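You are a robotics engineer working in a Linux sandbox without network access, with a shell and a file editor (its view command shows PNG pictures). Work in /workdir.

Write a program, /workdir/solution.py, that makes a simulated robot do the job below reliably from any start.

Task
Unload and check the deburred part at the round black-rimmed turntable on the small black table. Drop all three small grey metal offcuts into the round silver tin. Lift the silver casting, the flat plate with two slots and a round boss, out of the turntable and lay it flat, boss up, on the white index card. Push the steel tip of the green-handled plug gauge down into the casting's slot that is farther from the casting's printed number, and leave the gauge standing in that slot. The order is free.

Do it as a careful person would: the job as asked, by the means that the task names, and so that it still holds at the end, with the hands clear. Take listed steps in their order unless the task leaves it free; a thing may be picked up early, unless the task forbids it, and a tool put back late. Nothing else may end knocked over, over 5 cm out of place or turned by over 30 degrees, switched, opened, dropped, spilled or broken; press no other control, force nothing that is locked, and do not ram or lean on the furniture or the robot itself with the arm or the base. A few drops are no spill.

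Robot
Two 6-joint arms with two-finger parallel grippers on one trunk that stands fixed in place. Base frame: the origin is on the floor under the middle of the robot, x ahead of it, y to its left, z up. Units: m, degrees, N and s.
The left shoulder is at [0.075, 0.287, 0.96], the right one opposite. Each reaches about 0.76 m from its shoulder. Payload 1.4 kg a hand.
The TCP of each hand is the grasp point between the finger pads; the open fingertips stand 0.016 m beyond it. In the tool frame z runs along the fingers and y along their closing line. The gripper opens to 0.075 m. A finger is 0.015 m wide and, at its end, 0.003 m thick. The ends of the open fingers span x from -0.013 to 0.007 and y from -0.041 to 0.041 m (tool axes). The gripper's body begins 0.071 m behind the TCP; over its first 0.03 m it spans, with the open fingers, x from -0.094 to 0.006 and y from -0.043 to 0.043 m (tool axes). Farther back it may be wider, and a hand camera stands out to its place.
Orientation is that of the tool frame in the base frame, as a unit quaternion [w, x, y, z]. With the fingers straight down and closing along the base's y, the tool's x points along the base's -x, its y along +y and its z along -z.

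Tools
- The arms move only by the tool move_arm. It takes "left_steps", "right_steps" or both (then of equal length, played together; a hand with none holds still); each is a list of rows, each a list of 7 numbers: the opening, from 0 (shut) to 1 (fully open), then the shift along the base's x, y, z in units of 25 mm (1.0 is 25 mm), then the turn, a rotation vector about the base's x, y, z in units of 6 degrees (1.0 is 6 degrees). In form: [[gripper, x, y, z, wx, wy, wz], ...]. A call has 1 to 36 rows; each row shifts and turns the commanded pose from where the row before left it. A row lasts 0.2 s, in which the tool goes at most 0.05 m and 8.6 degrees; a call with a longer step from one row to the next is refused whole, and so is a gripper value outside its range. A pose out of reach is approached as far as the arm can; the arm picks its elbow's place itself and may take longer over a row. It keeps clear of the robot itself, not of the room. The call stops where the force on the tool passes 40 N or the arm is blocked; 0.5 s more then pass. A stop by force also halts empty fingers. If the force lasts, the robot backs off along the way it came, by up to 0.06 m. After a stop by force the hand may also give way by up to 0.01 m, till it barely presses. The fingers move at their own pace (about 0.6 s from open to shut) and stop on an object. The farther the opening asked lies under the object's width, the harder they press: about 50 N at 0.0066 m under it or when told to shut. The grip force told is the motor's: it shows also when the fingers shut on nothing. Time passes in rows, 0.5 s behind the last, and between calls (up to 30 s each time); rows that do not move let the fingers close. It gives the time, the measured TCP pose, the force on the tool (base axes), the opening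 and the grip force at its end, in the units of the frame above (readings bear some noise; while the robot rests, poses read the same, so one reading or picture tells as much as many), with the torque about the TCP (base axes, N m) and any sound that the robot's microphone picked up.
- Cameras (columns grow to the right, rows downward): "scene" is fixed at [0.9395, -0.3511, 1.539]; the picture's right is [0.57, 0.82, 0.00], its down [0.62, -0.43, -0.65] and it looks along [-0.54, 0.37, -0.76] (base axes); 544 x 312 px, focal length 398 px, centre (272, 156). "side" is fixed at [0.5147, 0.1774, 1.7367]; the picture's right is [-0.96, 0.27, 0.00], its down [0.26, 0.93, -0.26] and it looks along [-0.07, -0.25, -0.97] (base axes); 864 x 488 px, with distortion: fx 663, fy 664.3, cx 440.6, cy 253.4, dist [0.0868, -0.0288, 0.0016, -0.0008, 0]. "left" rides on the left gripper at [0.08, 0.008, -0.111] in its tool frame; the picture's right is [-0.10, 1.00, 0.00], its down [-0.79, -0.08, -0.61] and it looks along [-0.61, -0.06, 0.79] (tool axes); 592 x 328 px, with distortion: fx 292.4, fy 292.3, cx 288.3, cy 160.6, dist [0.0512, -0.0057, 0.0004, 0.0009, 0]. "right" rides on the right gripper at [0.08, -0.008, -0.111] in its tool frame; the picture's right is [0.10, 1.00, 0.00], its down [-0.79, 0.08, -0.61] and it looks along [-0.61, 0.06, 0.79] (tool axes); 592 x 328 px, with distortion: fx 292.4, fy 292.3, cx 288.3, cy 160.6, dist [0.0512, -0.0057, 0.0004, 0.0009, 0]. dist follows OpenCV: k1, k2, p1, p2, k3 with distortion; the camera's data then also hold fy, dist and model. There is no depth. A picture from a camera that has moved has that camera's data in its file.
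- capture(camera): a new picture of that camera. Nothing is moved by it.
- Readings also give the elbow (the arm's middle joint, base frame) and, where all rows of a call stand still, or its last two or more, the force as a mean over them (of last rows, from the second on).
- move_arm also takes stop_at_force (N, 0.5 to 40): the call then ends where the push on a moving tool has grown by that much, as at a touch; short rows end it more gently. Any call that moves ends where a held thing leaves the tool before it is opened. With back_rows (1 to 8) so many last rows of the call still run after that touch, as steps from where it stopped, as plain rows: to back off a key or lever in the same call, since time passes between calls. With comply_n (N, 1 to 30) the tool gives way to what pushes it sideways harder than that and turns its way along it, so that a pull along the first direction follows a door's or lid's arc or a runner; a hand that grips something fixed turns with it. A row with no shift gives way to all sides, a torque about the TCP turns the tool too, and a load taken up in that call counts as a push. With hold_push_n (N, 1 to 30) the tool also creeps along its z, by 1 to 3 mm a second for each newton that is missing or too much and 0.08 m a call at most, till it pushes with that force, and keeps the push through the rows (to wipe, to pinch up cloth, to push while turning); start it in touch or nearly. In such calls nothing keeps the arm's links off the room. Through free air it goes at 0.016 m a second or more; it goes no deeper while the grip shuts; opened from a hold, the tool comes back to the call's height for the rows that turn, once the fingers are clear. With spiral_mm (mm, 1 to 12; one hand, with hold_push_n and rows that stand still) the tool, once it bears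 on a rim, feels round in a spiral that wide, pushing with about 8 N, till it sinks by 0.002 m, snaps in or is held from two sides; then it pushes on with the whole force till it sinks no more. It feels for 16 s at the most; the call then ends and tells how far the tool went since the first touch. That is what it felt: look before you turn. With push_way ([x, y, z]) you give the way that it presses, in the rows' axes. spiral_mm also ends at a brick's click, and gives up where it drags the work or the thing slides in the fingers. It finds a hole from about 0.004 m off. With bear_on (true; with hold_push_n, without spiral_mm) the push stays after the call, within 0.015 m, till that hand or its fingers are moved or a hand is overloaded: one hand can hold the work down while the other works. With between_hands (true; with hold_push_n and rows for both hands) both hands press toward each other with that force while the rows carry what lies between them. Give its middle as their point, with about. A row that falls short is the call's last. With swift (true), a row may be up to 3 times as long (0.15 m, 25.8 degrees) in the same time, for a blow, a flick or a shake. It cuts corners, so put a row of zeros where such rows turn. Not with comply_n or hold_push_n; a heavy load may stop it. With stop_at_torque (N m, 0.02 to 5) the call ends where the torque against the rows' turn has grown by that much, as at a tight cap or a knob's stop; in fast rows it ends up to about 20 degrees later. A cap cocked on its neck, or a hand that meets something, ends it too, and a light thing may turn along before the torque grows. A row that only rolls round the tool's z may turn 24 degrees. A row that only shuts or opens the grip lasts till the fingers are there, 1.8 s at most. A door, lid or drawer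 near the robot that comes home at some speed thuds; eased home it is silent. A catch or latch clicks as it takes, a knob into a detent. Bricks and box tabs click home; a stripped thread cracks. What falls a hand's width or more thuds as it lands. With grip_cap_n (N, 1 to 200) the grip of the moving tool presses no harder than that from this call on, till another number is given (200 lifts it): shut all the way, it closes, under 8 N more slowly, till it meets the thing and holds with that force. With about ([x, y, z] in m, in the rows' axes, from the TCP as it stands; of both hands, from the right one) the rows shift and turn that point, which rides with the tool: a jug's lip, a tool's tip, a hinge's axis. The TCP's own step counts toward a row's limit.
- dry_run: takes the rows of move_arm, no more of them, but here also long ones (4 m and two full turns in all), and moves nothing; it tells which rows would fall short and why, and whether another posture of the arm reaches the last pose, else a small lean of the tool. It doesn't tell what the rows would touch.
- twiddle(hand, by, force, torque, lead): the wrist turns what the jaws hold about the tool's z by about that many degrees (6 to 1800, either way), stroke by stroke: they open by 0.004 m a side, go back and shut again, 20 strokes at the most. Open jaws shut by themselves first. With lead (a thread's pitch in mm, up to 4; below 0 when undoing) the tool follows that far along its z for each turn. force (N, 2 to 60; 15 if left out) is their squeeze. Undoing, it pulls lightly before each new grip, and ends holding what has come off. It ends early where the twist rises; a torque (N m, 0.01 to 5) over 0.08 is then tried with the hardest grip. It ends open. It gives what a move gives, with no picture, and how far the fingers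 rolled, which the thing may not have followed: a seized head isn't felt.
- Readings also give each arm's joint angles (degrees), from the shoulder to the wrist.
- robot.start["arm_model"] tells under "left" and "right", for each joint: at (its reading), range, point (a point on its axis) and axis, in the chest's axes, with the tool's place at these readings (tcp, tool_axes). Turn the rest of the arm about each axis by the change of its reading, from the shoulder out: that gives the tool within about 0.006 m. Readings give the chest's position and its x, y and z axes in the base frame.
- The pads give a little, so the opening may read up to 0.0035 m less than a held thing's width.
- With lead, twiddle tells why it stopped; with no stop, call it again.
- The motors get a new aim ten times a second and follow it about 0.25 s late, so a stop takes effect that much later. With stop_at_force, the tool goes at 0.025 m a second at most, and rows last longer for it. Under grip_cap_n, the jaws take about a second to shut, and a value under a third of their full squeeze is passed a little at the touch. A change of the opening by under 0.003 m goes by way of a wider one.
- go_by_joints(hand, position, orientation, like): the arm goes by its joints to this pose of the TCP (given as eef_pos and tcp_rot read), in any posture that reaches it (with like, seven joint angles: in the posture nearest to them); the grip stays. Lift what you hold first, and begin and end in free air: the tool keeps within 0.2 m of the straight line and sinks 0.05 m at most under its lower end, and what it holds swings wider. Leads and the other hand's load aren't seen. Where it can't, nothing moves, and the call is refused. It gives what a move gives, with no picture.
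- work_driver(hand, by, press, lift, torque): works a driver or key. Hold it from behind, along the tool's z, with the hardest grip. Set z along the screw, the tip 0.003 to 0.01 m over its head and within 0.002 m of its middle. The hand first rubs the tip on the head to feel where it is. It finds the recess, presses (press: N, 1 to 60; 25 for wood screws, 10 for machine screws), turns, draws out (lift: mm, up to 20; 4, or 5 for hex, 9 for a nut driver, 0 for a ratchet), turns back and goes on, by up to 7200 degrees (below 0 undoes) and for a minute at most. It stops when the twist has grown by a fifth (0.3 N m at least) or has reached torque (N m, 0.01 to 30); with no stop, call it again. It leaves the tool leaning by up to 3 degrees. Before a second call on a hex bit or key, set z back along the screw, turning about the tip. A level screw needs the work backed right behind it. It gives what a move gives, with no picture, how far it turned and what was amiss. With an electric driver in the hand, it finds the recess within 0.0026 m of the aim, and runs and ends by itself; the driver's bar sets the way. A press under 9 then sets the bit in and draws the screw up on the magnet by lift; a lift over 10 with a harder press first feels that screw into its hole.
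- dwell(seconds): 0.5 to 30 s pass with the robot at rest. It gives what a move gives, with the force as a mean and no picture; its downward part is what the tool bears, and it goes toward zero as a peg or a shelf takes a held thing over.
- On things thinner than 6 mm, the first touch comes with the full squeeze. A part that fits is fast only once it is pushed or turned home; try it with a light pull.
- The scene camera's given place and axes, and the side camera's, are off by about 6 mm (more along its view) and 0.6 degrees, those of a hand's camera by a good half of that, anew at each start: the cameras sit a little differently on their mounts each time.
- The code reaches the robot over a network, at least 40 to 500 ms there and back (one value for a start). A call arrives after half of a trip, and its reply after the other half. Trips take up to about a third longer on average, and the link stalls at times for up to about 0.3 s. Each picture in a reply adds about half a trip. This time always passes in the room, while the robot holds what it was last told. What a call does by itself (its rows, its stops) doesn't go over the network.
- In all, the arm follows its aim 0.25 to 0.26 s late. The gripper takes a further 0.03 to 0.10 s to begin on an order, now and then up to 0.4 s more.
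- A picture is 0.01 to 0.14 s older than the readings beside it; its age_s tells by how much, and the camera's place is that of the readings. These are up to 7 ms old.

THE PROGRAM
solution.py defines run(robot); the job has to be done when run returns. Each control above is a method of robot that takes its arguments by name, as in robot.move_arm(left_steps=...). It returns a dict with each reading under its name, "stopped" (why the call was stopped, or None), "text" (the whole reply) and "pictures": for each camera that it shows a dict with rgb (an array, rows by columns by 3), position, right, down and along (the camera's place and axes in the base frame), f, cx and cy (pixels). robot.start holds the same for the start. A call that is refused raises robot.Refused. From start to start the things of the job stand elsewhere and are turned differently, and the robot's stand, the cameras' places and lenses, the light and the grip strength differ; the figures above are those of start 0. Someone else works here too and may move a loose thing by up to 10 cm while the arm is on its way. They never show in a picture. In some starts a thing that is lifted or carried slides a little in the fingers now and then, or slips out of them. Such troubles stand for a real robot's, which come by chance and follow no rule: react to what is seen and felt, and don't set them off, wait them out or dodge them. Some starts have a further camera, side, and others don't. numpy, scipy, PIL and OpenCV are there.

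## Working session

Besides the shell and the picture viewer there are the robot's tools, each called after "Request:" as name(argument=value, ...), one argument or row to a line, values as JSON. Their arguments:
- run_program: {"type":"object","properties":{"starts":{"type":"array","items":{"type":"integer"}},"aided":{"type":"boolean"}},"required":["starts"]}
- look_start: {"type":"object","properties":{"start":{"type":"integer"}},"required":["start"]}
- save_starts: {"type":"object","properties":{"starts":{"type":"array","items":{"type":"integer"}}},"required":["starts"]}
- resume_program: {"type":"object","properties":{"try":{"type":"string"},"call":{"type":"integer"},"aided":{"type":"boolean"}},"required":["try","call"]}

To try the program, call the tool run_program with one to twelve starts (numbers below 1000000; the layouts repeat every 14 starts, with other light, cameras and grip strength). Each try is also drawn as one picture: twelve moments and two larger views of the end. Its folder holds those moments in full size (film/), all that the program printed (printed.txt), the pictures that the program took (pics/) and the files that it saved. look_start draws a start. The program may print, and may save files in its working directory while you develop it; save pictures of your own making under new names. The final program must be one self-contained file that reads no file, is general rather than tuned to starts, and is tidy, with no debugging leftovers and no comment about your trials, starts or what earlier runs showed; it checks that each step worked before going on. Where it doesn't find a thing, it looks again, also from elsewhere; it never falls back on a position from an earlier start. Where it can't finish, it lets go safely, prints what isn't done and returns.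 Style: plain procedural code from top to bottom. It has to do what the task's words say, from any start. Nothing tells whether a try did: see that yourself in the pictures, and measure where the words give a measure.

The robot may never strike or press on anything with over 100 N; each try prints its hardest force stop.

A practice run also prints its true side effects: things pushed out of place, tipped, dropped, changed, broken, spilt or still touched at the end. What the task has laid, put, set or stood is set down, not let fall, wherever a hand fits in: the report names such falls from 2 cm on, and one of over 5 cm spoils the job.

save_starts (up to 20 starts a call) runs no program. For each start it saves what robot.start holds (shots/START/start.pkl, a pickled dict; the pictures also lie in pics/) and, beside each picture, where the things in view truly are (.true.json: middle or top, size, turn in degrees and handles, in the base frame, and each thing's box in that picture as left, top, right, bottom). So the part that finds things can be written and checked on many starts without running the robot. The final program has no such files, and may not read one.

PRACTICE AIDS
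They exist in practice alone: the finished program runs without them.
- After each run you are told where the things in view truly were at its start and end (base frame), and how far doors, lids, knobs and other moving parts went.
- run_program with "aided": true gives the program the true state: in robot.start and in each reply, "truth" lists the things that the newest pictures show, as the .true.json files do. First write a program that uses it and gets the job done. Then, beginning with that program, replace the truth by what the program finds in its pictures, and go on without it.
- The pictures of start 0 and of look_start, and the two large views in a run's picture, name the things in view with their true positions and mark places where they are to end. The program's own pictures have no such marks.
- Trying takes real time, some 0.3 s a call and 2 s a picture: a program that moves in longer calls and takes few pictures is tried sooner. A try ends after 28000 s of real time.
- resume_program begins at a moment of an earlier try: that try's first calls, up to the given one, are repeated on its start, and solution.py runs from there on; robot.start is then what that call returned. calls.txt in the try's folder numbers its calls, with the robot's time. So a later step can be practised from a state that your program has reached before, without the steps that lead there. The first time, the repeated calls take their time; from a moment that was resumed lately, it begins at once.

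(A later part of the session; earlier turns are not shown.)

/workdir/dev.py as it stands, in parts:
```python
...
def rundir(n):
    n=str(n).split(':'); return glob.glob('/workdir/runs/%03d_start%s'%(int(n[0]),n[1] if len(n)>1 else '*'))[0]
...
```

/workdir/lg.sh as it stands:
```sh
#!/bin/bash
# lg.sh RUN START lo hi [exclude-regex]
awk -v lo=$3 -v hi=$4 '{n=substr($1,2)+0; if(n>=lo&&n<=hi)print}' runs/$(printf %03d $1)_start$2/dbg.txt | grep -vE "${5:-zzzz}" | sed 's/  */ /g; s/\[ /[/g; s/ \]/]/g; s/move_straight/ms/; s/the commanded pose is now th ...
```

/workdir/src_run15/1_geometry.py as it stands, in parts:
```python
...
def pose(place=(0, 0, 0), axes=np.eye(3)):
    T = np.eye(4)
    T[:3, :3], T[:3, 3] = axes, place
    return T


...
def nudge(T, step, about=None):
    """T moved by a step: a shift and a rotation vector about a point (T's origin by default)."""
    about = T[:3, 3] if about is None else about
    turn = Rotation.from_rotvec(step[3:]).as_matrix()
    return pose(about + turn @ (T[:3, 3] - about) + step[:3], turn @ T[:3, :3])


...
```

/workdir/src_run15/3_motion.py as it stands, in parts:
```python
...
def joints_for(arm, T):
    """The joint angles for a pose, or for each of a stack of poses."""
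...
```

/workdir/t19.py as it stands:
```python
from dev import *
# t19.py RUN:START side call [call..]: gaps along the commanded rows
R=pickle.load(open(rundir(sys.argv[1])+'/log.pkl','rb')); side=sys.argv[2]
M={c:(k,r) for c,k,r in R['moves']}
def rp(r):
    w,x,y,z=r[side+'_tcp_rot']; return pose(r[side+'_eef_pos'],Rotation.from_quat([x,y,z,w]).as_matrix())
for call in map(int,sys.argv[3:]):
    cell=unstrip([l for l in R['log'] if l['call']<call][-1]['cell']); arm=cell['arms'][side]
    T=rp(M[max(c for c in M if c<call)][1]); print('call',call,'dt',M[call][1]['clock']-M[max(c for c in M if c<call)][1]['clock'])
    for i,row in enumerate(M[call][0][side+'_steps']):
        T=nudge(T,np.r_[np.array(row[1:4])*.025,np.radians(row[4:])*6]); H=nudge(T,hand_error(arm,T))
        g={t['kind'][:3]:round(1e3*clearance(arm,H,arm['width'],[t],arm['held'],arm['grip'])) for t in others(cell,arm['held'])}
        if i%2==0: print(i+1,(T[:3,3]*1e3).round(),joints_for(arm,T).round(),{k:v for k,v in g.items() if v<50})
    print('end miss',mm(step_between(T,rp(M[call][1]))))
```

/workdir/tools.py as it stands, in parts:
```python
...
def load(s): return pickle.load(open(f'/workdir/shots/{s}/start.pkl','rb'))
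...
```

```bash
cd /workdir && cat > t21.py <<'EOF'
from dev import *
arm=dict(left=dict(base=np.array([.06,.3,.96])),right=dict(base=np.array([.06,-.3,.96])))
def rp(r,side):
    w,x,y,z=r[side+'_tcp_rot']; return pose(r[side+'_eef_pos'],Rotation.from_quat([x,y,z,w]).as_matrix())
def calls(run):
    R=pickle.load(open(rundir(run)+'/log.pkl','rb')); d=load(int(run.split(':')[1])); cmd={s:rp(d,s) for s in arm}; prev=d; good={s:True for s in arm}
    for c,k,r in R['moves']:
        for side in arm:
            rows=k.get(side+'_steps')
            if not rows: continue
            Ts=[cmd[side]]
            for row in rows: Ts.append(nudge(Ts[-1],np.r_[np.array(row[1:4])*.025,np.radians(row[4:])*6]))
            yield dict(c=c,side=side,Ts=Ts,a=rp(prev,side),b=rp(r,side),r=r,prev=prev,good=good[side])
            cmd[side]=rp(r,side) if r['stopped'] else Ts[-1]
            if r['stopped']: good[side]=False
        prev=r
if __name__=='__main__':
  for run,cs in (('15:5',(89,90)),('15:0',(75,)),('15:13',(78,79)),('15:1',(77,))):
    for x in calls(run):
        if x['c'] in cs:
            A=arm[x['side']]; q0=joints_for(A,x['a']); print(run,x['c'],x['r']['stopped'],'q0',q0.round(1),'q1-q0',(joints_for(A,x['b'])-q0).round(1),'moved',((x['b']-x['a'])[:3,3]*1e3).round())
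            for T in x['Ts'][:1]+x['Ts'][1:][-5:]: print('    ',((T-x['a'])[:3,3]*1e3).round(),(joints_for(A,T)-q0).round(1),'abs',joints_for(A,T)[2:4].round(1))
EOF
python3 t21.py
```

```text
15:5 89 None q0 [-46.1  72.1  29.3  30.  -27.6 -25.6] q1-q0 [-0.1 -0.  -1.3  0.7 -0.7  1. ] moved [ 2. -1.  8.]
     [ 20. -10.  57.] [-0.  -3.2 -0.9 -4.4 -2.5  1.2] abs [28.4 25.6]
     [22. -9. 62.] [-0.  -3.2 -1.5 -4.5 -3.   2. ] abs [27.8 25.5]
     [23. -9. 65.] [-0.  -3.2 -1.8 -4.5 -3.3  2.3] abs [27.5 25.5]
     [23. -9. 66.] [-0.  -3.2 -2.  -4.5 -3.4  2.5] abs [27.3 25.5]
     [23. -9. 66.] [-0.  -3.2 -2.  -4.5 -3.4  2.5] abs [27.3 25.5]
     [ 22. -10.  63.] [-0.1 -3.2 -1.7 -4.4 -3.1  2. ] abs [27.6 25.6]
15:5 90 stopped in row 5 (left hand): the arm was blocked; the commanded pose is now the measured one q0 [-46.2  72.1  27.9  30.7 -28.3 -24.6] q1-q0 [ 0.2  0.4  0.7  1.8  1.8 -0.9] moved [ -8.   4. -15.]
     [19. -9. 55.] [ 0.  -3.2 -0.4 -5.1 -2.4  1. ] abs [27.6 25.6]
     [18. -5. 51.] [ 0.3 -3.2 -0.4 -3.8 -1.9  0.4] abs [27.5 27. ]
     [18. -5. 50.] [ 0.5 -3.2 -0.4 -3.4 -1.5 -0.1] abs [27.5 27.3]
     [18. -5. 49.] [ 0.5 -3.2 -0.4 -3.2 -1.3 -0.3] abs [27.5 27.5]
     [18. -5. 49.] [ 0.5 -3.2 -0.4 -3.2 -1.3 -0.3] abs [27.5 27.5]
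     [16. -7. 50.] [ 0.2 -3.2 -0.4 -3.5 -1.5 -0. ] abs [27.5 27.3]
15:0 75 stopped in row 10 (left hand): the arm was blocked; the commanded pose is now the measured one q0 [-26.4  52.1  68.8  -3.5  14.7  11.5] q1-q0 [ 0.1 -2.1 -1.4  8.9  0.3 -0.9] moved [-12.   6.   4.]
     [ 22. -11.  55.] [-0.1 -2.  -1.7 -5.9 -0.1  1.1] abs [67.2 -9.4]
     [ 26. -13. 120.] [-0.1 -7.2 -4.  -2.6  0.2  1.2] abs [64.8 -6.2]
     [ 28.  -9. 123.] [ 0.3 -7.5 -4.2 -2.2  0.2  1.2] abs [64.7 -5.7]
     [ 27.  -9. 124.] [ 0.3 -7.7 -4.2 -2.   0.2  1.2] abs [64.6 -5.5]
     [ 27.  -9. 124.] [ 0.3 -7.7 -4.2 -2.   0.2  1.2] abs [64.6 -5.5]
     [ 25. -11. 109.] [ 0.  -6.8 -3.5 -2.1 -0.1  1.3] abs [65.3 -5.7]
15:13 78 None q0 [-19.5  60.3  64.  -12.7  23.    9.7] q1-q0 [ 0.2 -4.  -0.   5.2  0.3  0.3] moved [-2.  3. 26.]
     [20. -8. 56.] [-0.1 -2.2 -1.2 -6.2  0.2  1. ] abs [ 62.7 -18.8]
     [ 24.  -5. 114.] [ 0.3 -7.8 -2.1 -2.6  0.7  2.1] abs [ 61.9 -15.3]
     [ 24.  -5. 117.] [ 0.3 -8.2 -2.1 -2.2  0.7  2.1] abs [ 61.8 -14.9]
     [ 23.  -5. 119.] [ 0.3 -8.4 -2.1 -2.   0.7  2.1] abs [ 61.8 -14.7]
     [ 23.  -5. 119.] [ 0.3 -8.4 -2.1 -2.   0.7  2.1] abs [ 61.8 -14.7]
     [ 22.  -7. 110.] [ 0.1 -7.5 -1.9 -2.7  0.4  1.5] abs [ 62.  -15.4]
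15:13 79 None q0 [-19.3  56.3  64.   -7.5  23.3  10.1] q1-q0 [-0.1 -0.1 -0.5  0.   0.3 -0.9] moved [ 1. -3.  5.]
     [ 24. -10.  84.] [-0.2 -3.6 -1.9 -7.9  0.1  1.1] abs [ 62.  -15.4]
     [ 25. -12.  99.] [-0.2 -4.6 -2.4 -7.9  0.6  0.4] abs [ 61.6 -15.4]
     [ 25. -13. 102.] [-0.2 -4.8 -2.5 -7.9  0.8  0.3] abs [ 61.4 -15.4]
     [ 25. -13. 104.] [-0.2 -4.9 -2.6 -7.9  0.9  0.2] abs [ 61.4 -15.4]
     [ 25. -13. 104.] [-0.2 -4.9 -2.6 -7.9  0.9  0.2] abs [ 61.4 -15.4]
     [ 24. -12.  89.] [-0.2 -3.8 -2.2 -8.   0.6  0.6] abs [ 61.7 -15.5]
15:1 77 None q0 [-13.3  55.   63.3   5.5  26.3  19.7] q1-q0 [ 0.1 -2.5 -1.5  5.4 -0.  -0.1] moved [-3.  1. 20.]
     [24. -8. 49.] [-0.1 -1.8 -1.8 -5.3  0.5  1.1] abs [61.5  0.2]
     [ 28.  -7. 101.] [ 0.2 -6.2 -3.8 -1.7  0.9  1. ] abs [59.5  3.8]
     [ 28.  -7. 104.] [ 0.2 -6.5 -4.  -1.2  0.9  1. ] abs [59.3  4.3]
     [ 28.  -7. 106.] [ 0.2 -6.7 -4.1 -1.   0.9  1. ] abs [59.2  4.5]
     [ 28.  -7. 106.] [ 0.2 -6.7 -4.1 -1.   0.9  1. ] abs [59.2  4.5]
     [ 27.  -8. 100.] [-0.  -6.2 -3.8 -1.4  0.7  1.3] abs [59.5  4.1]
```

```bash
cd /workdir && ./lg.sh 15 5 83 103 "  \. |ink"; python3 t19.py 15:5 left 88 | tail -3; python3 t19.py 15:0 left 74 | head -3; python3 - <<'EOF'
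import pickle
for run,cs in (('015_start5',(89,90,91)),('015_start0',(74,75,76))):
    R=pickle.load(open(f'/workdir/runs/{run}/log.pkl','rb'))
    for c,k,r in R['moves']:
        if c in cs: print(c,r['clock'],r['left_eef_pos'],r['left_wrist_force'],r['left_torque'],r['left_gripper_force'],r['left_joint angles'],[x for x in r if not x.startswith(('left','right','chest'))])
EOF
```

```text
[83] travel left True n 1 to [573. -118. 853.] miss [1.4 -1.5 1.6] [-0.1 -0. -0.3] F [-5.3 6.7 -6.5] w 39.4
[84] view left e [8.8 18.3 -20.9] [3.6 3.5 -0.6] d [0.5 0.5 -1.4] [0.5 -0. -0.1] tab 0.52/97 cas 0.83/439
[85] view right e [0.2 7.1 -0.2] [-1.2 -5.5 2.2] d [-1.8 1.2 -0.3] [-0.4 -0.3 0.1] tab 0.65/321 cas 0.29/106 tin 0.51/46 car 0.96/57 gau 0.79/43
[87] measure_load True sup ['0.88/438', '0.48/106', '0.64/102', '0.80/80'] err[0.8 -2.7 2.2] yaw -100/-101.0 tilt 0.7/0 grip [0.4 -0.1 -0.1] [-0.2 -0.2 0.2] w 39.4
[87] plan_casting_place 0.0s [2.146, ['[574. -118. 779.] az -10 lean 51 side 0']]
[90] !! stopped in row 5 (left hand): the arm was blocked; 
[91] ms left True n 4 to [574. -118. 794.] miss [-7.1 3.4 -11.3] [1.2 2.6 -0.6] F [-0.4 0.6 -0.2] w 39.0
[92] view left e [5.9 19.7 -19.2] [3.3 3.2 -1.] d [-1.6 -0. 0.7] [-0.1 -0.3 -0.4] tab 0.59/267 cas 0.13/438 car 0.00/24 gau 0.57/83
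[93] view right e [-0.1 7.1 -0.2] [-1.2 -5.6 2.2] d [-0.2 -0. -0.1] [0. -0. -0.] tab 0.64/324 cas 0.22/107 tin 0.16/5 car 0.41/8 gau 0.75/43
[95] measure_load True sup ['0.82/445', '0.84/125', '0.63/85', '0.84/76'] err[-0.9 -1.3 0.7] yaw -102/-103.0 tilt 0.2/0 grip [1.6 -0.1 4.8] [1.2 -2.6 0.5] w 39.0
[103] ms left True n 8 to [574. -118. 784.] miss [0.2 -1.6 2.2] [0.1 -0.4 0.1] F [1.2 -2. -5.2] w 39.0
7 [ 570. -137.  804.] [-46.  75.  25.  32. -27. -26.] {'tab': 4, 'tin': 8, 'gau': 40}
9 [ 570. -137.  802.] [-46.  75.  25.  32. -27. -26.] {'tab': 2, 'tin': 8, 'gau': 40}
end miss [-5.   2.1 -3.1] [0.03 0.23 0.21]
call 74 dt 3.200000000000017
1 [615. -14. 847.] [-26.  52.  69.  -4.  15.  12.] {'tab': 27, 'cas': 10, 'tin': 39}
3 [619. -16. 858.] [-26.  52.  68.  -5.  15.  12.] {'tab': 26, 'cas': 8, 'tin': 45}
89 225.1 [0.5669, -0.138, 0.8174] [9.0, -9.4, -7.0] [-0.16, 0.17, -0.05] 56.7 [46.2, 72.1, 0.0, 41.8, 16.8, 118.4, 24.6] ['stopped', 'clock']
90 227.3 [0.5592, -0.1342, 0.8026] [-0.2, -0.4, -0.1] [0.03, 0.06, -0.09] 55.5 [46.0, 72.4, 0.0, 42.4, 18.8, 116.5, 25.5] ['stopped', 'clock', 'stops so far', 'stopped in row 5 (left hand)']
91 228.5 [0.5593, -0.134, 0.8026] [-0.4, 0.6, -0.2] [-0.09, 0.04, -0.03] 55.6 [46.0, 72.4, 0.0, 42.4, 18.8, 116.6, 25.5] ['stopped', 'clock', 'stops so far']
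74 203.9 [0.6141, -0.0128, 0.8453] [-2.3, -0.5, -5.1] [-0.23, 0.02, 0.0] 50.4 [26.4, 52.1, 0.0, 82.5, -17.2, 75.3, -11.6] ['stopped', 'clock']
75 207.1 [0.6021, -0.0068, 0.8491] [0.7, 0.2, -0.7] [-0.03, 0.19, 0.09] 50.0 [26.3, 50.0, 0.0, 81.2, -8.4, 75.1, -10.6] ['stopped', 'clock', 'stops so far', 'stopped in row 10 (left hand)']
76 208.3 [0.6021, -0.0068, 0.8491] [-0.2, 0.3, -1.6] [-0.08, 0.27, 0.03] 50.0 [26.3, 50.0, 0.0, 81.2, -8.4, 75.1, -10.6] ['stopped', 'clock', 'stops so far']
```

```bash
cd /workdir && ls && wc -l src/*.py
```

```text
P.json
build.sh
calib.py
data.py
dev.py
eng.py
ev.sh
ex
fake.py
fing.py
kin.py
lg.sh
lib0.py
mkres.py
models.py
ov.py
pics
runs
shots
solution.py
src
src_ctx3
src_run15
start0
t1.py
t10.py
t11.py
t12.py
t13.py
t14.py
t15.py
t16.py
t17.py
t18.py
t19.py
t2.py
t20.py
t21.py
t3.py
t4.py
t5.py
t6.py
t7.py
t8.py
t9.py
tools.py
v
  319 src/1_geometry.py
  245 src/2_vision.py
  352 src/3_motion.py
  283 src/4_look.py
  681 src/5_job.py
  116 src/debug.py
 1996 total
```

```bash
cd /workdir && cat src/1_*.py
```

```text
"""Unload the deburring turntable: offcuts into the tin, casting onto the card, gauge into its slot.

Everything on the table is found by fitting the edges of simple solid models to the pictures.
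The same fit tells where a hand truly is, which corrects the arms' readings. Grasps and paths
are chosen by reach and clearance, and every step is checked and repeated if it failed.
Poses are 4 x 4 matrices in the base frame, in metres; the models are written in millimetres.
"""
from functools import lru_cache
from itertools import product

import cv2
import numpy as np
from scipy.linalg import block_diag
from scipy.spatial import ConvexHull
from scipy.spatial.transform import Rotation

UP = np.array([0.0, 0.0, 1.0])
TABLE_HEIGHT = 0.74
FULL_OPENING = 0.075


# ---------------------------------------------------------------- poses

def unit(v):
    return v / np.maximum(np.linalg.norm(v, axis=-1, keepdims=True), 1e-12)


def pose(place=(0, 0, 0), axes=np.eye(3)):
    T = np.eye(4)
    T[:3, :3], T[:3, 3] = axes, place
    return T


def turned(axis, degrees):
    i, j = dict(x=(1, 2), y=(2, 0), z=(0, 1))[axis]
    T, cos, sin = np.eye(4), np.cos(np.radians(degrees)), np.sin(np.radians(degrees))
    T[i, i], T[i, j], T[j, i], T[j, j] = cos, -sin, sin, cos
    return T


def flat_pose(x, y, z, yaw):
    return pose((x, y, z)) @ turned("z", yaw)


def raised(T, height):
    return pose(UP * height) @ T


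def apply(T, points):
    return np.asarray(points, float) @ T[:3, :3].T + T[:3, 3]


def nudge(T, step, about=None):
    """T moved by a step: a shift and a rotation vector about a point (T's origin by default)."""
    about = T[:3, 3] if about is None else about
    turn = Rotation.from_rotvec(step[3:]).as_matrix()
    return pose(about + turn @ (T[:3, 3] - about) + step[:3], turn @ T[:3, :3])


def step_between(start, end, about=None):
    """The step that nudges start to end."""
    about = start[:3, 3] if about is None else about
    motion = end @ np.linalg.inv(start)
    return np.r_[apply(motion, about) - about, Rotation.from_matrix(motion[:3, :3]).as_rotvec()]


def distance(first, second):
    return np.linalg.norm(first[:3, 3] - second[:3, 3])


def heading(vector):
    return np.degrees(np.arctan2(vector[1], vector[0]))


def tilt(T):
    return np.degrees(np.arccos(np.clip(T[2, 2], -1, 1)))


def spread(shift, turn, rise=None, lean=None):
    """Standard deviations of a step, from millimetres and degrees."""
    rise, lean = shift if rise is None else rise, turn if lean is None else lean
    return np.r_[np.array([shift, shift, rise]) / 1000, np.radians([lean, lean, turn])]


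def hand_pose(azimuth, lean):
    """Fingers leaning toward the azimuth, camera underneath; a negative lean has the camera on top."""
    return turned("z", azimuth) @ turned("y", 180 - lean)


# ---------------------------------------------------------------- models
# An edge is a row: start, end, the normals of its two faces, whether it is sharp (otherwise it
# shows only as a silhouette), and its cue.

ANY, BRIGHT_INSIDE, DARK_INSIDE, GREEN = 0, 1, -1, 2


def circle(x, y, radius, corners=36):
    angles = np.arange(corners) * 2 * np.pi / corners
    return np.c_[x + radius * np.cos(angles), y + radius * np.sin(angles)]


def rectangle(x, y, length, width, yaw=0):
    corners = np.array([[-1, -1], [1, -1], [1, 1], [-1, 1]]) * [length / 2, width / 2]
    return corners @ turned("z", yaw)[:2, :2].T + [x, y]


def rounded(corners):
    """The outline through corners given as x, y and radius."""
    corners, outline = np.array(corners, float), []
    for before, corner, after in zip(np.roll(corners, 1, 0), corners, np.roll(corners, -1, 0)):
        u, v = unit(before[:2] - corner[:2]), unit(after[:2] - corner[:2])
        half = np.arccos(u @ v) / 2
        middle = corner[:2] + unit(u + v) * corner[2] / np.sin(half)
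        first, last = (corner[:2] + w * corner[2] / np.tan(half) - middle for w in (u, v))
        outline += [middle + corner[2] * unit(first + k * (last - first)) for k in np.linspace(0, 1, 5)]
    return np.array(outline)


def at_height(outline, z):
    return np.c_[outline, np.full(len(outline), float(z))]


def prism(outline, bottom, top):
    return np.r_[at_height(outline, bottom), at_height(outline, top)]


def marking(outline, z, cue=ANY):
    points = at_height(outline, z)
    return np.c_[points, np.roll(points, -1, 0), np.tile([*UP, *UP, 1, cue], (len(points), 1))]


def walls(outline, bottom, top, top_outline=None, foot=True, cue=ANY):
    low, high = at_height(outline, bottom), at_height(outline if top_outline is None else top_outline, top)
    normals = unit(np.cross(np.roll(low, -1, 0) - low, high - low))
    previous, ones = np.roll(normals, 1, 0), np.ones((len(low), 1))
    edges = [np.c_[high, np.roll(high, -1, 0), normals, ones * UP, ones, ones * cue],
             np.c_[low, high, normals, previous, (normals * previous).sum(1) < 0.8, ones * cue]]
    if foot:
        edges.append(np.c_[low, np.roll(low, -1, 0), normals, -ones * UP, ones, ones * cue])
    return np.vstack(edges)


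def solid(corners):
    planes = ConvexHull(corners).equations
    middle = (corners.min(0) + corners.max(0)) / 2
    return dict(corners=corners, middle=middle, radius=np.linalg.norm(corners - middle, axis=1).max(),
                planes=planes[np.unique(planes.round(3), axis=0, return_index=True)[1]])


def model(edges, hulls):
    edges = np.vstack(edges + [np.zeros((0, 14))])
    edges[:, :6] /= 1000
    return dict(edges=edges, solids=[solid(np.array(corners, float) / 1000) for corners in hulls])


def surface_points(solids, spacing):
    points = []
    for part in solids:
        for a, b, c in part["corners"][ConvexHull(part["corners"]).simplices]:
            n = int(max(np.linalg.norm([a - b, b - c, c - a], axis=1)) / spacing) + 1
            i, j = np.triu_indices(n + 1)
            points.append(a + np.outer(i, b - a) / n + np.outer(n - j, c - a) / n)
    points = np.vstack([part["corners"] for part in solids] + points)
    return points[np.unique((points / spacing).round(), axis=0, return_index=True)[1]]


def along_edges(edges, spacing):
    """Evenly spaced points on edges: their places, directions and cues."""
    runs = edges[:, 3:6] - edges[:, :3]
    ends = np.r_[0, np.cumsum(np.linalg.norm(runs, axis=1))]
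    marks = np.arange(spacing / 2, ends[-1], spacing)
    k = np.searchsorted(ends, marks) - 1
    directions = unit(runs[k])
    return edges[k, :3] + directions * (marks - ends[k])[:, None], directions, edges[k, 13]


def table_model():
    """The table with what is fixed to it; the origin is on its top, on the turntable's axis."""
    blocks = [(TABLE_TOP, -25, 0),
              (rectangle(35.7, -169.3, 155, 58.2, -78.4), 0, 8.6),    # belt guard
              (circle(0, 0, 96.8), 0, 48.5),                          # turntable
              (circle(61.5, -298.5, 48), 32.2, 38.4),                 # motor flange
              (circle(-155.5, -348.8, 6.1, 16), 0, 8),                # bolts
              (circle(-181.4, 68.2, 6.1, 16), 0, 8),
              (circle(-11.6, -295.9, 8.4, 16), 0, 14.5),              # cable gland
              (rectangle(109.2, -59.1, 20.8, 40.4, 4.2), 0, 56.5)]    # sensor
    cap = (circle(61.5, -298.5, 32.2), 38.4, 62.5)
    motor_base = prism(circle(61.5, -298.5, 44, 12), 0, 32)
    cable = np.r_[prism(circle(-11.6, -295.9, 5, 6), 14, 45), prism(circle(30, -298, 5, 6), 45, 62)]
    far_bolt = prism(circle(124, 38, 12, 8), 0, 8)
    return model([walls(*block) for block in blocks] + [walls(*cap, foot=False)],
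                 [prism(*block) for block in blocks + [cap]] + [motor_base, cable, far_bolt])


def casting_model():
    """The origin is under the plate's middle, and x points to the boss."""
    body = [(83.6, -49.7, 14.8), (83.6, 49.7, 14.8), (-70, 49.7, 3), (-60.1, -49.7, 5)]
    tab = [(-84.6, 49.7, 12.7), (-84.6, 18.5, 12.7), (-65.8, 6.9, 3)]
    outline, thickness = rounded(body[:2] + tab + body[3:]), PLATE * 1000
    slots = [rounded([(-53, y - 6.5, 4.4), (1.2, y - 6.5, 6.4), (1.2, y + 6.5, 6.4), (-53, y + 6.5, 4.4)])
             for y in (-20, 20)]
    return model([walls(outline, 0, thickness), marking(circle(48.3, 0.4, 9), 45, DARK_INSIDE),
                  walls(circle(48.3, 0.4, 20.6), thickness + 3, 45, circle(48.3, 0.4, 19.5), foot=False)]
                 + [marking(slot, thickness, DARK_INSIDE) for slot in slots],
                 [prism(rounded(body), 0, thickness), prism(outline[10:25], 0, thickness),
                  prism(circle(48.3, 0.4, 20, 18), thickness, 45)])


def tin_model():
    rings = [at_height(circle(0, 0, radius, 16), z) for radius, z in ((42, 0), (40, 0), (45.4, 49.5), (43.4, 49.5))]
    outside = walls(circle(0, 0, 42.1), 0, 49.5, circle(0, 0, 45.2), foot=False)
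    return model([outside, marking(circle(0, 0, 43.2), 49.5)],
                 [np.vstack([ring[[k - 2, k - 1, k]] for ring in rings]) for k in range(16)])


def gauge_model():
    """The origin is at the end of the steel tip, and z points along the handle."""
    return model([walls(circle(0, 0, 6.1, 24), 0, 29.5), walls(circle(0, 0, 7.6, 24), 29.5, 85, cue=GREEN)],
                 [prism(circle(0, 0, 6.1, 12), 0, 29.5), prism(circle(0, 0, 7.3, 12), 29.5, 85)])


def finger_outline():
    """The open fingers as their own camera sees them, in the tool frame."""
    line = np.array([(-66, 0, -55.3), (-40, 0, -34.8), (-6.8, 0, 14.4), (6.9, 0, 14.4), (6.9, 2.6, 14.4),
                     (6.9, 6.7, -10.1), (6.9, 12.9, -26.1), (6.9, 21.4, -46.1)]) + [0, FULL_OPENING * 500, 0]
    facing = np.tile([1, 0, 0, 1, 0, 0, 1, ANY], (len(line) - 1, 1))
    return model([np.c_[line[:-1] * [1, side, 1], line[1:] * [1, side, 1], facing] for side in (1, -1)], [])


@lru_cache(maxsize=None)
def hand_model(opening_mm):
    """Two pieces of each finger, the body, the wrist and the camera on its stalk, in the tool frame."""
    end = [(7, 0, 15), (7, 3, 15), (-7, 0, 16), (-7, 3, 16)]
    waist = [(7, 0, -10), (7, 7, -10), (-34, 1, -10), (-34, 7, -10)]
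    root = [(7, 0, -60), (7, 27, -58), (-72, 2, -42), (-91, 2, -54), (-91, 20, -60), (-91, 2, -60)]
    half = opening_mm / 2
    hulls = [(np.array(part) + [0, half, 0]) * [1, side, 1] for part in (end + waist, waist + root) for side in (1, -1)]
    hulls += [prism(rectangle(-44, 0, 100, 2 * max(half + 28, 48)), -100, -62),
              prism(circle(-46, 0, 36, 8), -205, -100),
              prism(rectangle(28, 0, 90, 24), -120, -104),
              apply(pose((85, 0, -117)) @ turned("y", -38), prism(rectangle(0, 0, 26, 42), -15, 13))]
    hand = model([], hulls)
    hand["points"] = np.r_[surface_points(hand["solids"][:2], 0.005), surface_points(hand["solids"][2:], 0.014)]
    return hand


TABLE_TOP = np.array([(-205.7, 92.3), (-176.9, -374.8), (119.1, -355.9), (152, 115.1)])
PLATE = 0.015
BOSS = np.array([0.0483, 0.0004, 0.030])
SLOT = np.array([-0.026, 0.020, PLATE])
NUMBER = np.array([0.012, 0.038, PLATE])
OFFCUT_OUTLINE = np.array([(-11.3, -7), (11.3, -7), (7.4, 7), (-7.4, 7)])
MODELS = dict(table=table_model(), casting=casting_model(), tin=tin_model(), gauge=gauge_model(),
              card=model([marking(rectangle(0, 0, 127, 76), 2, BRIGHT_INSIDE)], []),
              air=model([], [prism(TABLE_TOP, 0, 45)]),
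              offcut=model([walls(OFFCUT_OUTLINE, -4, 4)], [prism(OFFCUT_OUTLINE, -4, 4)]))
SURFACES = {kind: surface_points(MODELS[kind]["solids"], 0.007) for kind in ("casting", "tin", "gauge", "offcut")}
SURFACES["card"] = along_edges(MODELS["card"]["edges"], 0.007)[0]


def new_thing(kind, T):
    return dict(kind=kind, model=MODELS[kind], T=T, sure=True)


def all_of(cell, kind):
    return [thing for thing in cell["things"] if thing["kind"] == kind]


def one(cell, kind):
    return next(iter(all_of(cell, kind)), None)


def others(cell, *things):
    return [other for other in cell["things"] if not any(other is thing for thing in things)]


def is_held(cell, thing):
    return any(arm["held"] is thing for arm in cell["arms"].values())


def depth_outside(points, things, within=0.05):
    """How far each point is from the nearest solid; negative inside."""
    gaps = np.full(len(points), within)
    for thing in things:
        local = apply(np.linalg.inv(thing["T"]), points)
        low, high = local.min(0) - within, local.max(0) + within
        for part in thing["model"]["solids"]:
            if np.linalg.norm(np.clip(part["middle"], low, high) - part["middle"]) < part["radius"]:
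                gaps = np.minimum(gaps, (local @ part["planes"][:, :3].T + part["planes"][:, 3]).max(1))
    return gaps


def hidden(points, eye, things):
    """Whether a solid lies between each point and the eye."""
    covered = np.zeros(len(points), bool)
    for thing in things:
        inverse = np.linalg.inv(thing["T"])
        local, source = apply(inverse, points), apply(inverse, eye)
        lines = unit(local - source)
        for part in thing["model"]["solids"]:
            to_middle = part["middle"] - source
            near = to_middle @ to_middle - (lines @ to_middle) ** 2 < part["radius"] ** 2
            if near.any():
                normals, offsets = part["planes"][:, :3], part["planes"][:, 3] + 0.0012
                start = local[near] @ normals.T + offsets
                change = normals @ source + offsets - start
                cross = -start / np.where(np.abs(change) < 1e-12, 1e-12, change)
                enter, leave = np.where(change < 0, cross, 0).max(1), np.where(change >= 0, cross, 1).min(1)
                covered[near] |= np.maximum(enter, 0) < np.minimum(leave, 1)
    return covered


def inside_table(table, points):
    """How far points lie inside the edge of the table's top."""
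    sides = table["model"]["solids"][0]["planes"]
    sides = sides[np.abs(sides[:, 2]) < 0.5]
    return -(apply(np.linalg.inv(table["T"]), points) @ sides[:, :3].T + sides[:, 3]).max(-1)
```

```bash
cd /workdir && cat src/2_*.py
```

```text
# ---------------------------------------------------------------- fitting models to pictures

def make_view(picture):
    """An undistorted picture with its camera; tone holds three colour channels and the greenness."""
    rgb = np.ascontiguousarray(picture["rgb"][..., :3])
    height, width = rgb.shape[:2]
    K = np.array([[picture["f"], 0, picture["cx"] - 0.5],
                  [0, picture.get("fy", picture["f"]), picture["cy"] - 0.5], [0, 0, 1]])
    dist = np.array(picture.get("dist", np.zeros(5)), float)
    columns, rows = cv2.initUndistortRectifyMap(K, dist, None, K, (width, height), cv2.CV_32FC1)
    rgb = cv2.remap(rgb, columns, rows, cv2.INTER_CUBIC, borderMode=cv2.BORDER_REPLICATE)
    tone = cv2.GaussianBlur(np.sqrt(rgb.astype(np.float32) + 8), (0, 0), 0.6)
    green = np.clip(tone[..., 1] / np.maximum(tone[..., 0], tone[..., 2]) - 1.02, 0, 0.2) * 15
    u, _, vt = np.linalg.svd(np.array([picture["right"], picture["down"], picture["along"]], float).T)
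    T = pose(picture["position"], u @ vt)
    return dict(rgb=rgb, tone=np.dstack([tone, green]), K=K, T=T, pivot=T[:3, 3], fields={},
                valid=(columns > 2) & (columns < width - 3) & (rows > 2) & (rows < height - 3))


def project(view, points):
    seen = (points - view["T"][:3, 3]) @ view["T"][:3, :3]
    return seen[..., :2] / np.maximum(seen[..., 2:], 1e-3) * np.diag(view["K"])[:2] + view["K"][:2, 2]


def sample(image, pixels):
    pixels = np.clip(pixels, -9, 9999).astype(np.float32)
    return cv2.remap(image, pixels[..., 0], pixels[..., 1], cv2.INTER_LINEAR)


def in_sight(view, points):
    columns, rows = project(view, points).round().astype(int).T
    height, width = view["valid"].shape
    return view["valid"][np.clip(rows, 0, height - 1), np.clip(columns, 0, width - 1)]


def mask_out(view, thing):
    """Leave out the part of the picture that a thing covers."""
    mask = np.zeros(view["valid"].shape, np.uint8)
    for part in thing["model"]["solids"]:
        corners = apply(thing["T"], part["corners"])
        corners = corners[(corners - view["T"][:3, 3]) @ view["T"][:3, 2] > 0.02]
        if len(corners) > 2:
            cv2.fillConvexPoly(mask, cv2.convexHull(project(view, corners).round().astype(np.int32)), 1)
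    view["valid"] &= cv2.dilate(mask, np.ones((5, 5), np.uint8)) == 0


def edge_points(view, thing, things, spacing=4):
    """Points on the edges of a thing that the view should show, some pixels apart."""
    edges, eye = thing["model"]["edges"], view["T"][:3, 3]
    to_eye = apply(np.linalg.inv(thing["T"]), eye) - edges[:, :3]
    first, second = (to_eye * edges[:, 6:9]).sum(1) > 0, (to_eye * edges[:, 9:12]).sum(1) > 0
    points, directions, cues = along_edges(edges[np.where(edges[:, 12] > 0, first | second, first ^ second)], 0.001)
    points, directions = apply(thing["T"], points), directions @ thing["T"][:3, :3].T
    pixels = project(view, points)
    runs = project(view, points + directions * 0.001) - pixels
    keep = in_sight(view, points)
    keep &= np.diff(np.floor(np.cumsum(np.linalg.norm(runs, axis=1) * keep) / spacing), prepend=0) > 0
    if keep.any():
        keep[keep] = ~hidden(points[keep], eye, things)
    return dict(points=points[keep], pixels=pixels[keep], normals=unit(runs[keep])[:, ::-1] * [1, -1], cues=cues[keep])


def match_edges(view, edges, sigma):
    """For each edge point: how far along its normal the picture's edge lies, and how sure that is."""
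    reach = np.ceil(2.5 * sigma) + 2
    offsets = np.arange(-reach, reach + 0.1, 0.5)
    lines = edges["pixels"][:, None] + offsets[:, None] * edges["normals"][:, None]
    along = edges["normals"][:, None, ::-1] * [1.5, -1.5]
    tones = sum(sample(view["tone"], lines + k * along) for k in (-1, 0, 1)) / 3
    change, cues = tones[:, 2:] - tones[:, :-2], edges["cues"][:, None]
    strength = np.sqrt((change[..., :3] ** 2).mean(2)) * (change[..., :3].sum(2) * cues >= 0)
    strength = np.where(cues == GREEN, np.abs(change[..., 3]), strength)
    a, b, c = strength[:, :-2], strength[:, 1:-1], strength[:, 2:]
    peaks = (b > a) & (b >= c) & (sample(view["valid"].astype(np.float32), lines[:, 2:-2]) > 0.9)
    places = offsets[2:-2] + np.where(peaks, 0.25 * (a - c) / np.minimum(a - 2 * b + c, -1e-6), 0)
    votes = peaks * b ** 2.3 / (b ** 2 + 0.25 ** 2) * np.exp(-0.5 * (places / sigma) ** 2)
    return places[np.arange(len(votes)), votes.argmax(1)], votes.max(1) ** 2 / (votes.sum(1) + 0.05)


def fit(views, things, free, sigmas, occluders=()):
    """Move the free views and things, each given as (item, expected pose, spread), to match the edges.

    Gives the information matrix of the edges.
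    """
    slots = {id(item): slice(6 * k, 6 * k + 6) for k, (item, _, _) in enumerate(free)}
    for sigma in sigmas:
        H, b = np.zeros((6 * len(free), 6 * len(free))), np.zeros(6 * len(free))
        for view in views:
            for thing in things:
                if id(view) not in slots and id(thing) not in slots:
                    continue
                edges = edge_points(view, thing, [*things, *occluders])
                if not len(edges["points"]):
                    continue
                misses, weights = match_edges(view, edges, sigma)
                seen = (edges["points"] - view["T"][:3, 3]) @ view["T"][:3, :3]
                across = edges["normals"] * np.diag(view["K"])[:2] / seen[:, 2:]
                slopes = np.c_[across, -(across * seen[:, :2]).sum(1) / seen[:, 2]] @ view["T"][:3, :3].T
                J = np.zeros((len(misses), len(b)))
                for item, sign in ((view, -1), (thing, 1)):
                    if id(item) in slots:
                        levers = edges["points"] - item.get("pivot", item["T"][:3, 3])
                        J[:, slots[id(item)]] = sign * np.c_[slopes, np.cross(levers, slopes)]
                weights = weights / (1 + sigma ** 2 / 4)
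                H += J.T @ (J * weights[:, None])
                b += J.T @ (weights * misses)
        stiffness = np.concatenate([deviations ** -2.0 for _, _, deviations in free])
        offsets = np.concatenate([step_between(expected, item["T"], item.get("pivot")) for item, expected, _ in free])
        steps = np.linalg.solve(H + np.diag(stiffness), b - stiffness * offsets)
        for item, _, _ in free:
            item["T"] = nudge(item["T"], steps[slots[id(item)]], item.get("pivot"))
    return H


def edge_field(view, blur):
    """The picture's edge directions as doubled angles, of length up to about one."""
    if blur not in view["fields"]:
        dx, dy = (cv2.Sobel(view["tone"], cv2.CV_32F, *order) / 8 for order in ((1, 0), (0, 1)))
        xx, yy, xy = (dx * dx).sum(2) / 3, (dy * dy).sum(2) / 3, (dx * dy).sum(2) / 3
        field = np.dstack([xx - yy, 2 * xy]) / (xx + yy + 0.25 ** 2)[..., None] * view["valid"][..., None]
        view["fields"][blur] = cv2.GaussianBlur(field, (0, 0), blur) * float(np.hypot(1, 0.8 * blur))
    return view["fields"][blur]


def agreement(field, normals):
    x, y = normals[..., 0], normals[..., 1]
    return field[..., 0] * (x * x - y * y) + field[..., 1] * 2 * x * y


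def support(views, targets, things):
    """How well the pictures show the targets' edges, from 0 to about 1, and on how many points."""
    total, count = 0.0, 0
    for view in views:
        for target in targets:
            edges = edge_points(view, target, [*things, target])
            if len(edges["points"]):
                total += agreement(sample(edge_field(view, 0.7), edges["pixels"][None]), edges["normals"]).sum()
                count += len(edges["points"])
    return total / (count + 3), count


def likely_steps(views, targets, things, about, deviations, keep=3):
    """A random search, coarse to fine, for steps of the targets that lay their edges on the pictures'."""
    outlines = [(view, edge_points(view, target, [*things, target], 9 if len(targets) > 1 else 5))
                for view in views for target in targets]
    outlines = [(view, edges) for view, edges in outlines if len(edges["points"])]
    steps, random = np.zeros((1, 6)), np.random.default_rng(0)
    if not outlines:
        return steps
    probes = np.vstack([edges["points"][::5] for _, edges in outlines]) - about
    for blur, scale, wanted in ((5, 1, 12), (3, 0.35, 12), (1.5, 0.15, keep)):
        steps = steps[np.arange(1200) % len(steps)] + random.normal(size=(1200, 6)) * deviations * scale
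        turns = Rotation.from_rotvec(-steps[:, 3:]).as_matrix()
        scores = 0
        for view, edges in outlines:
            pixels = project(view, (edges["points"] - about) @ turns + about + steps[:, None, :3])
            scores = scores + agreement(sample(edge_field(view, blur), pixels), edges["normals"]).sum(1)
        pixels, best = project(outlines[0][0], probes @ turns + about + steps[:, None, :3]), []
        for k in np.argsort(-scores)[:150]:
            if len(best) < wanted and all(np.abs(pixels[k] - pixels[j]).mean() > blur / 2 for j in best):
                best.append(k)
        steps = steps[best]
    return steps


def register(view, things, deviations, occluders=()):
    """Correct a view's pose by the known things in it; gives their support."""
    expected, results = view["T"], []
    steps = likely_steps([view], things, [*things, *occluders], view["pivot"], deviations)
    for step in [np.zeros(6), *steps]:
        view["T"] = np.linalg.inv(nudge(np.eye(4), step, view["pivot"])) @ expected
        fit([view], things, [(view, expected, deviations)], (3, 2, 1.2), occluders)
        results.append((support([view], things, [*things, *occluders]), view["T"]))
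    result, view["T"] = max(results, key=lambda r: r[0][0])
    return result


def refine(views, thing, others, deviations, search=True):
    """Correct a thing's pose by registered views; gives its support."""
    expected, results = thing["T"], []
    steps = likely_steps(views, [thing], others, expected[:3, 3], deviations, 2) if search else []
    for step in [np.zeros(6), *steps]:
        thing["T"] = nudge(expected, step)
        fit(views, [thing], [(thing, expected, deviations)], (2.5, 1.8, 1.2, 1), others)
        results.append((support(views, [thing], others), thing["T"]))
    result, thing["T"] = max(results, key=lambda r: r[0][0])
    return result


def plane_grid(low, high, z, cell_size):
    x, y = (np.arange(low[k], high[k], cell_size) for k in (0, 1))
    return np.stack(np.meshgrid(x, y, [z], indexing="ij"), -1)[:, :, 0]


def visible_cells(view, grid, things):
    points = grid.reshape(-1, 3)
    visible = in_sight(view, points)
    if visible.any():
        visible[visible] = ~hidden(points[visible], view["T"][:3, 3], things)
    return visible.reshape(grid.shape[:2])


def plane_evidence(views, grid, things, blur):
    """For twelve directions: how well the views agree that an edge runs through each point of a grid."""
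    evidence, weight = np.zeros((12, *grid.shape[:2]), np.float32), 0.2
    for view in views:
        visible, pixels = visible_cells(view, grid, things), project(view, grid)
        field = sample(edge_field(view, blur), pixels) * visible[..., None]
        per_x, per_y = (project(view, grid + step) - pixels for step in np.eye(3)[:2] * 0.001)
        for k, angle in enumerate(np.arange(12) * np.pi / 12):
            evidence[k] -= agreement(field, unit(per_x * np.cos(angle) + per_y * np.sin(angle)))
        weight = weight + visible
    return (evidence / weight).astype(np.float32)


def scan(views, kind, rest, region, yaws, things, cell_size, apart, count):
    """The likeliest poses of a model that rests as given, by its upper edges, all over a region."""
    edges = MODELS[kind]["edges"]
    upper = edges[np.maximum(edges[:, 6:9] @ rest[2, :3], edges[:, 9:12] @ rest[2, :3]) > 0.9]
    length = np.linalg.norm(upper[:, 3:6] - upper[:, :3], axis=1).sum()
    points, directions, _ = along_edges(upper, max(length / 150, cell_size))
    points, directions = apply(rest, points), directions @ rest[:3, :3].T
    heights = (points[:, 2] / 0.003).round()
    pad = int(np.linalg.norm(points[:, :2], axis=1).max() / cell_size) + 2
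    layers = {}
    for height in np.unique(heights):
        grid = plane_grid(*region, points[heights == height, 2].mean(), cell_size)
        layers[height] = np.pad(plane_evidence(views, grid, things, 1.5), ((0, 0), (pad, pad), (pad, pad)))
    rows, columns = grid.shape[:2]
    best, best_yaw = np.zeros((rows, columns), np.float32), np.zeros((rows, columns))
    for yaw in yaws:
        score = np.zeros_like(best)
        shifts = (apply(turned("z", yaw), points)[:, :2] / cell_size).round().astype(int) + pad
        for (i, j), height, direction in zip(shifts, heights, directions):
            score += layers[height][round((heading(direction) + yaw) / 15) % 12, i:i + rows, j:j + columns]
        best_yaw[score > best] = yaw
        best = np.maximum(best, score)
    poses = []
    while len(poses) < count and best.max() > 0:
        i, j = np.unravel_index(best.argmax(), best.shape)
        poses.append(flat_pose(*grid[i, j, :2], 0, best_yaw[i, j]) @ rest)
        best[np.linalg.norm(grid - grid[i, j], axis=2) < apart] = 0
    return poses
```

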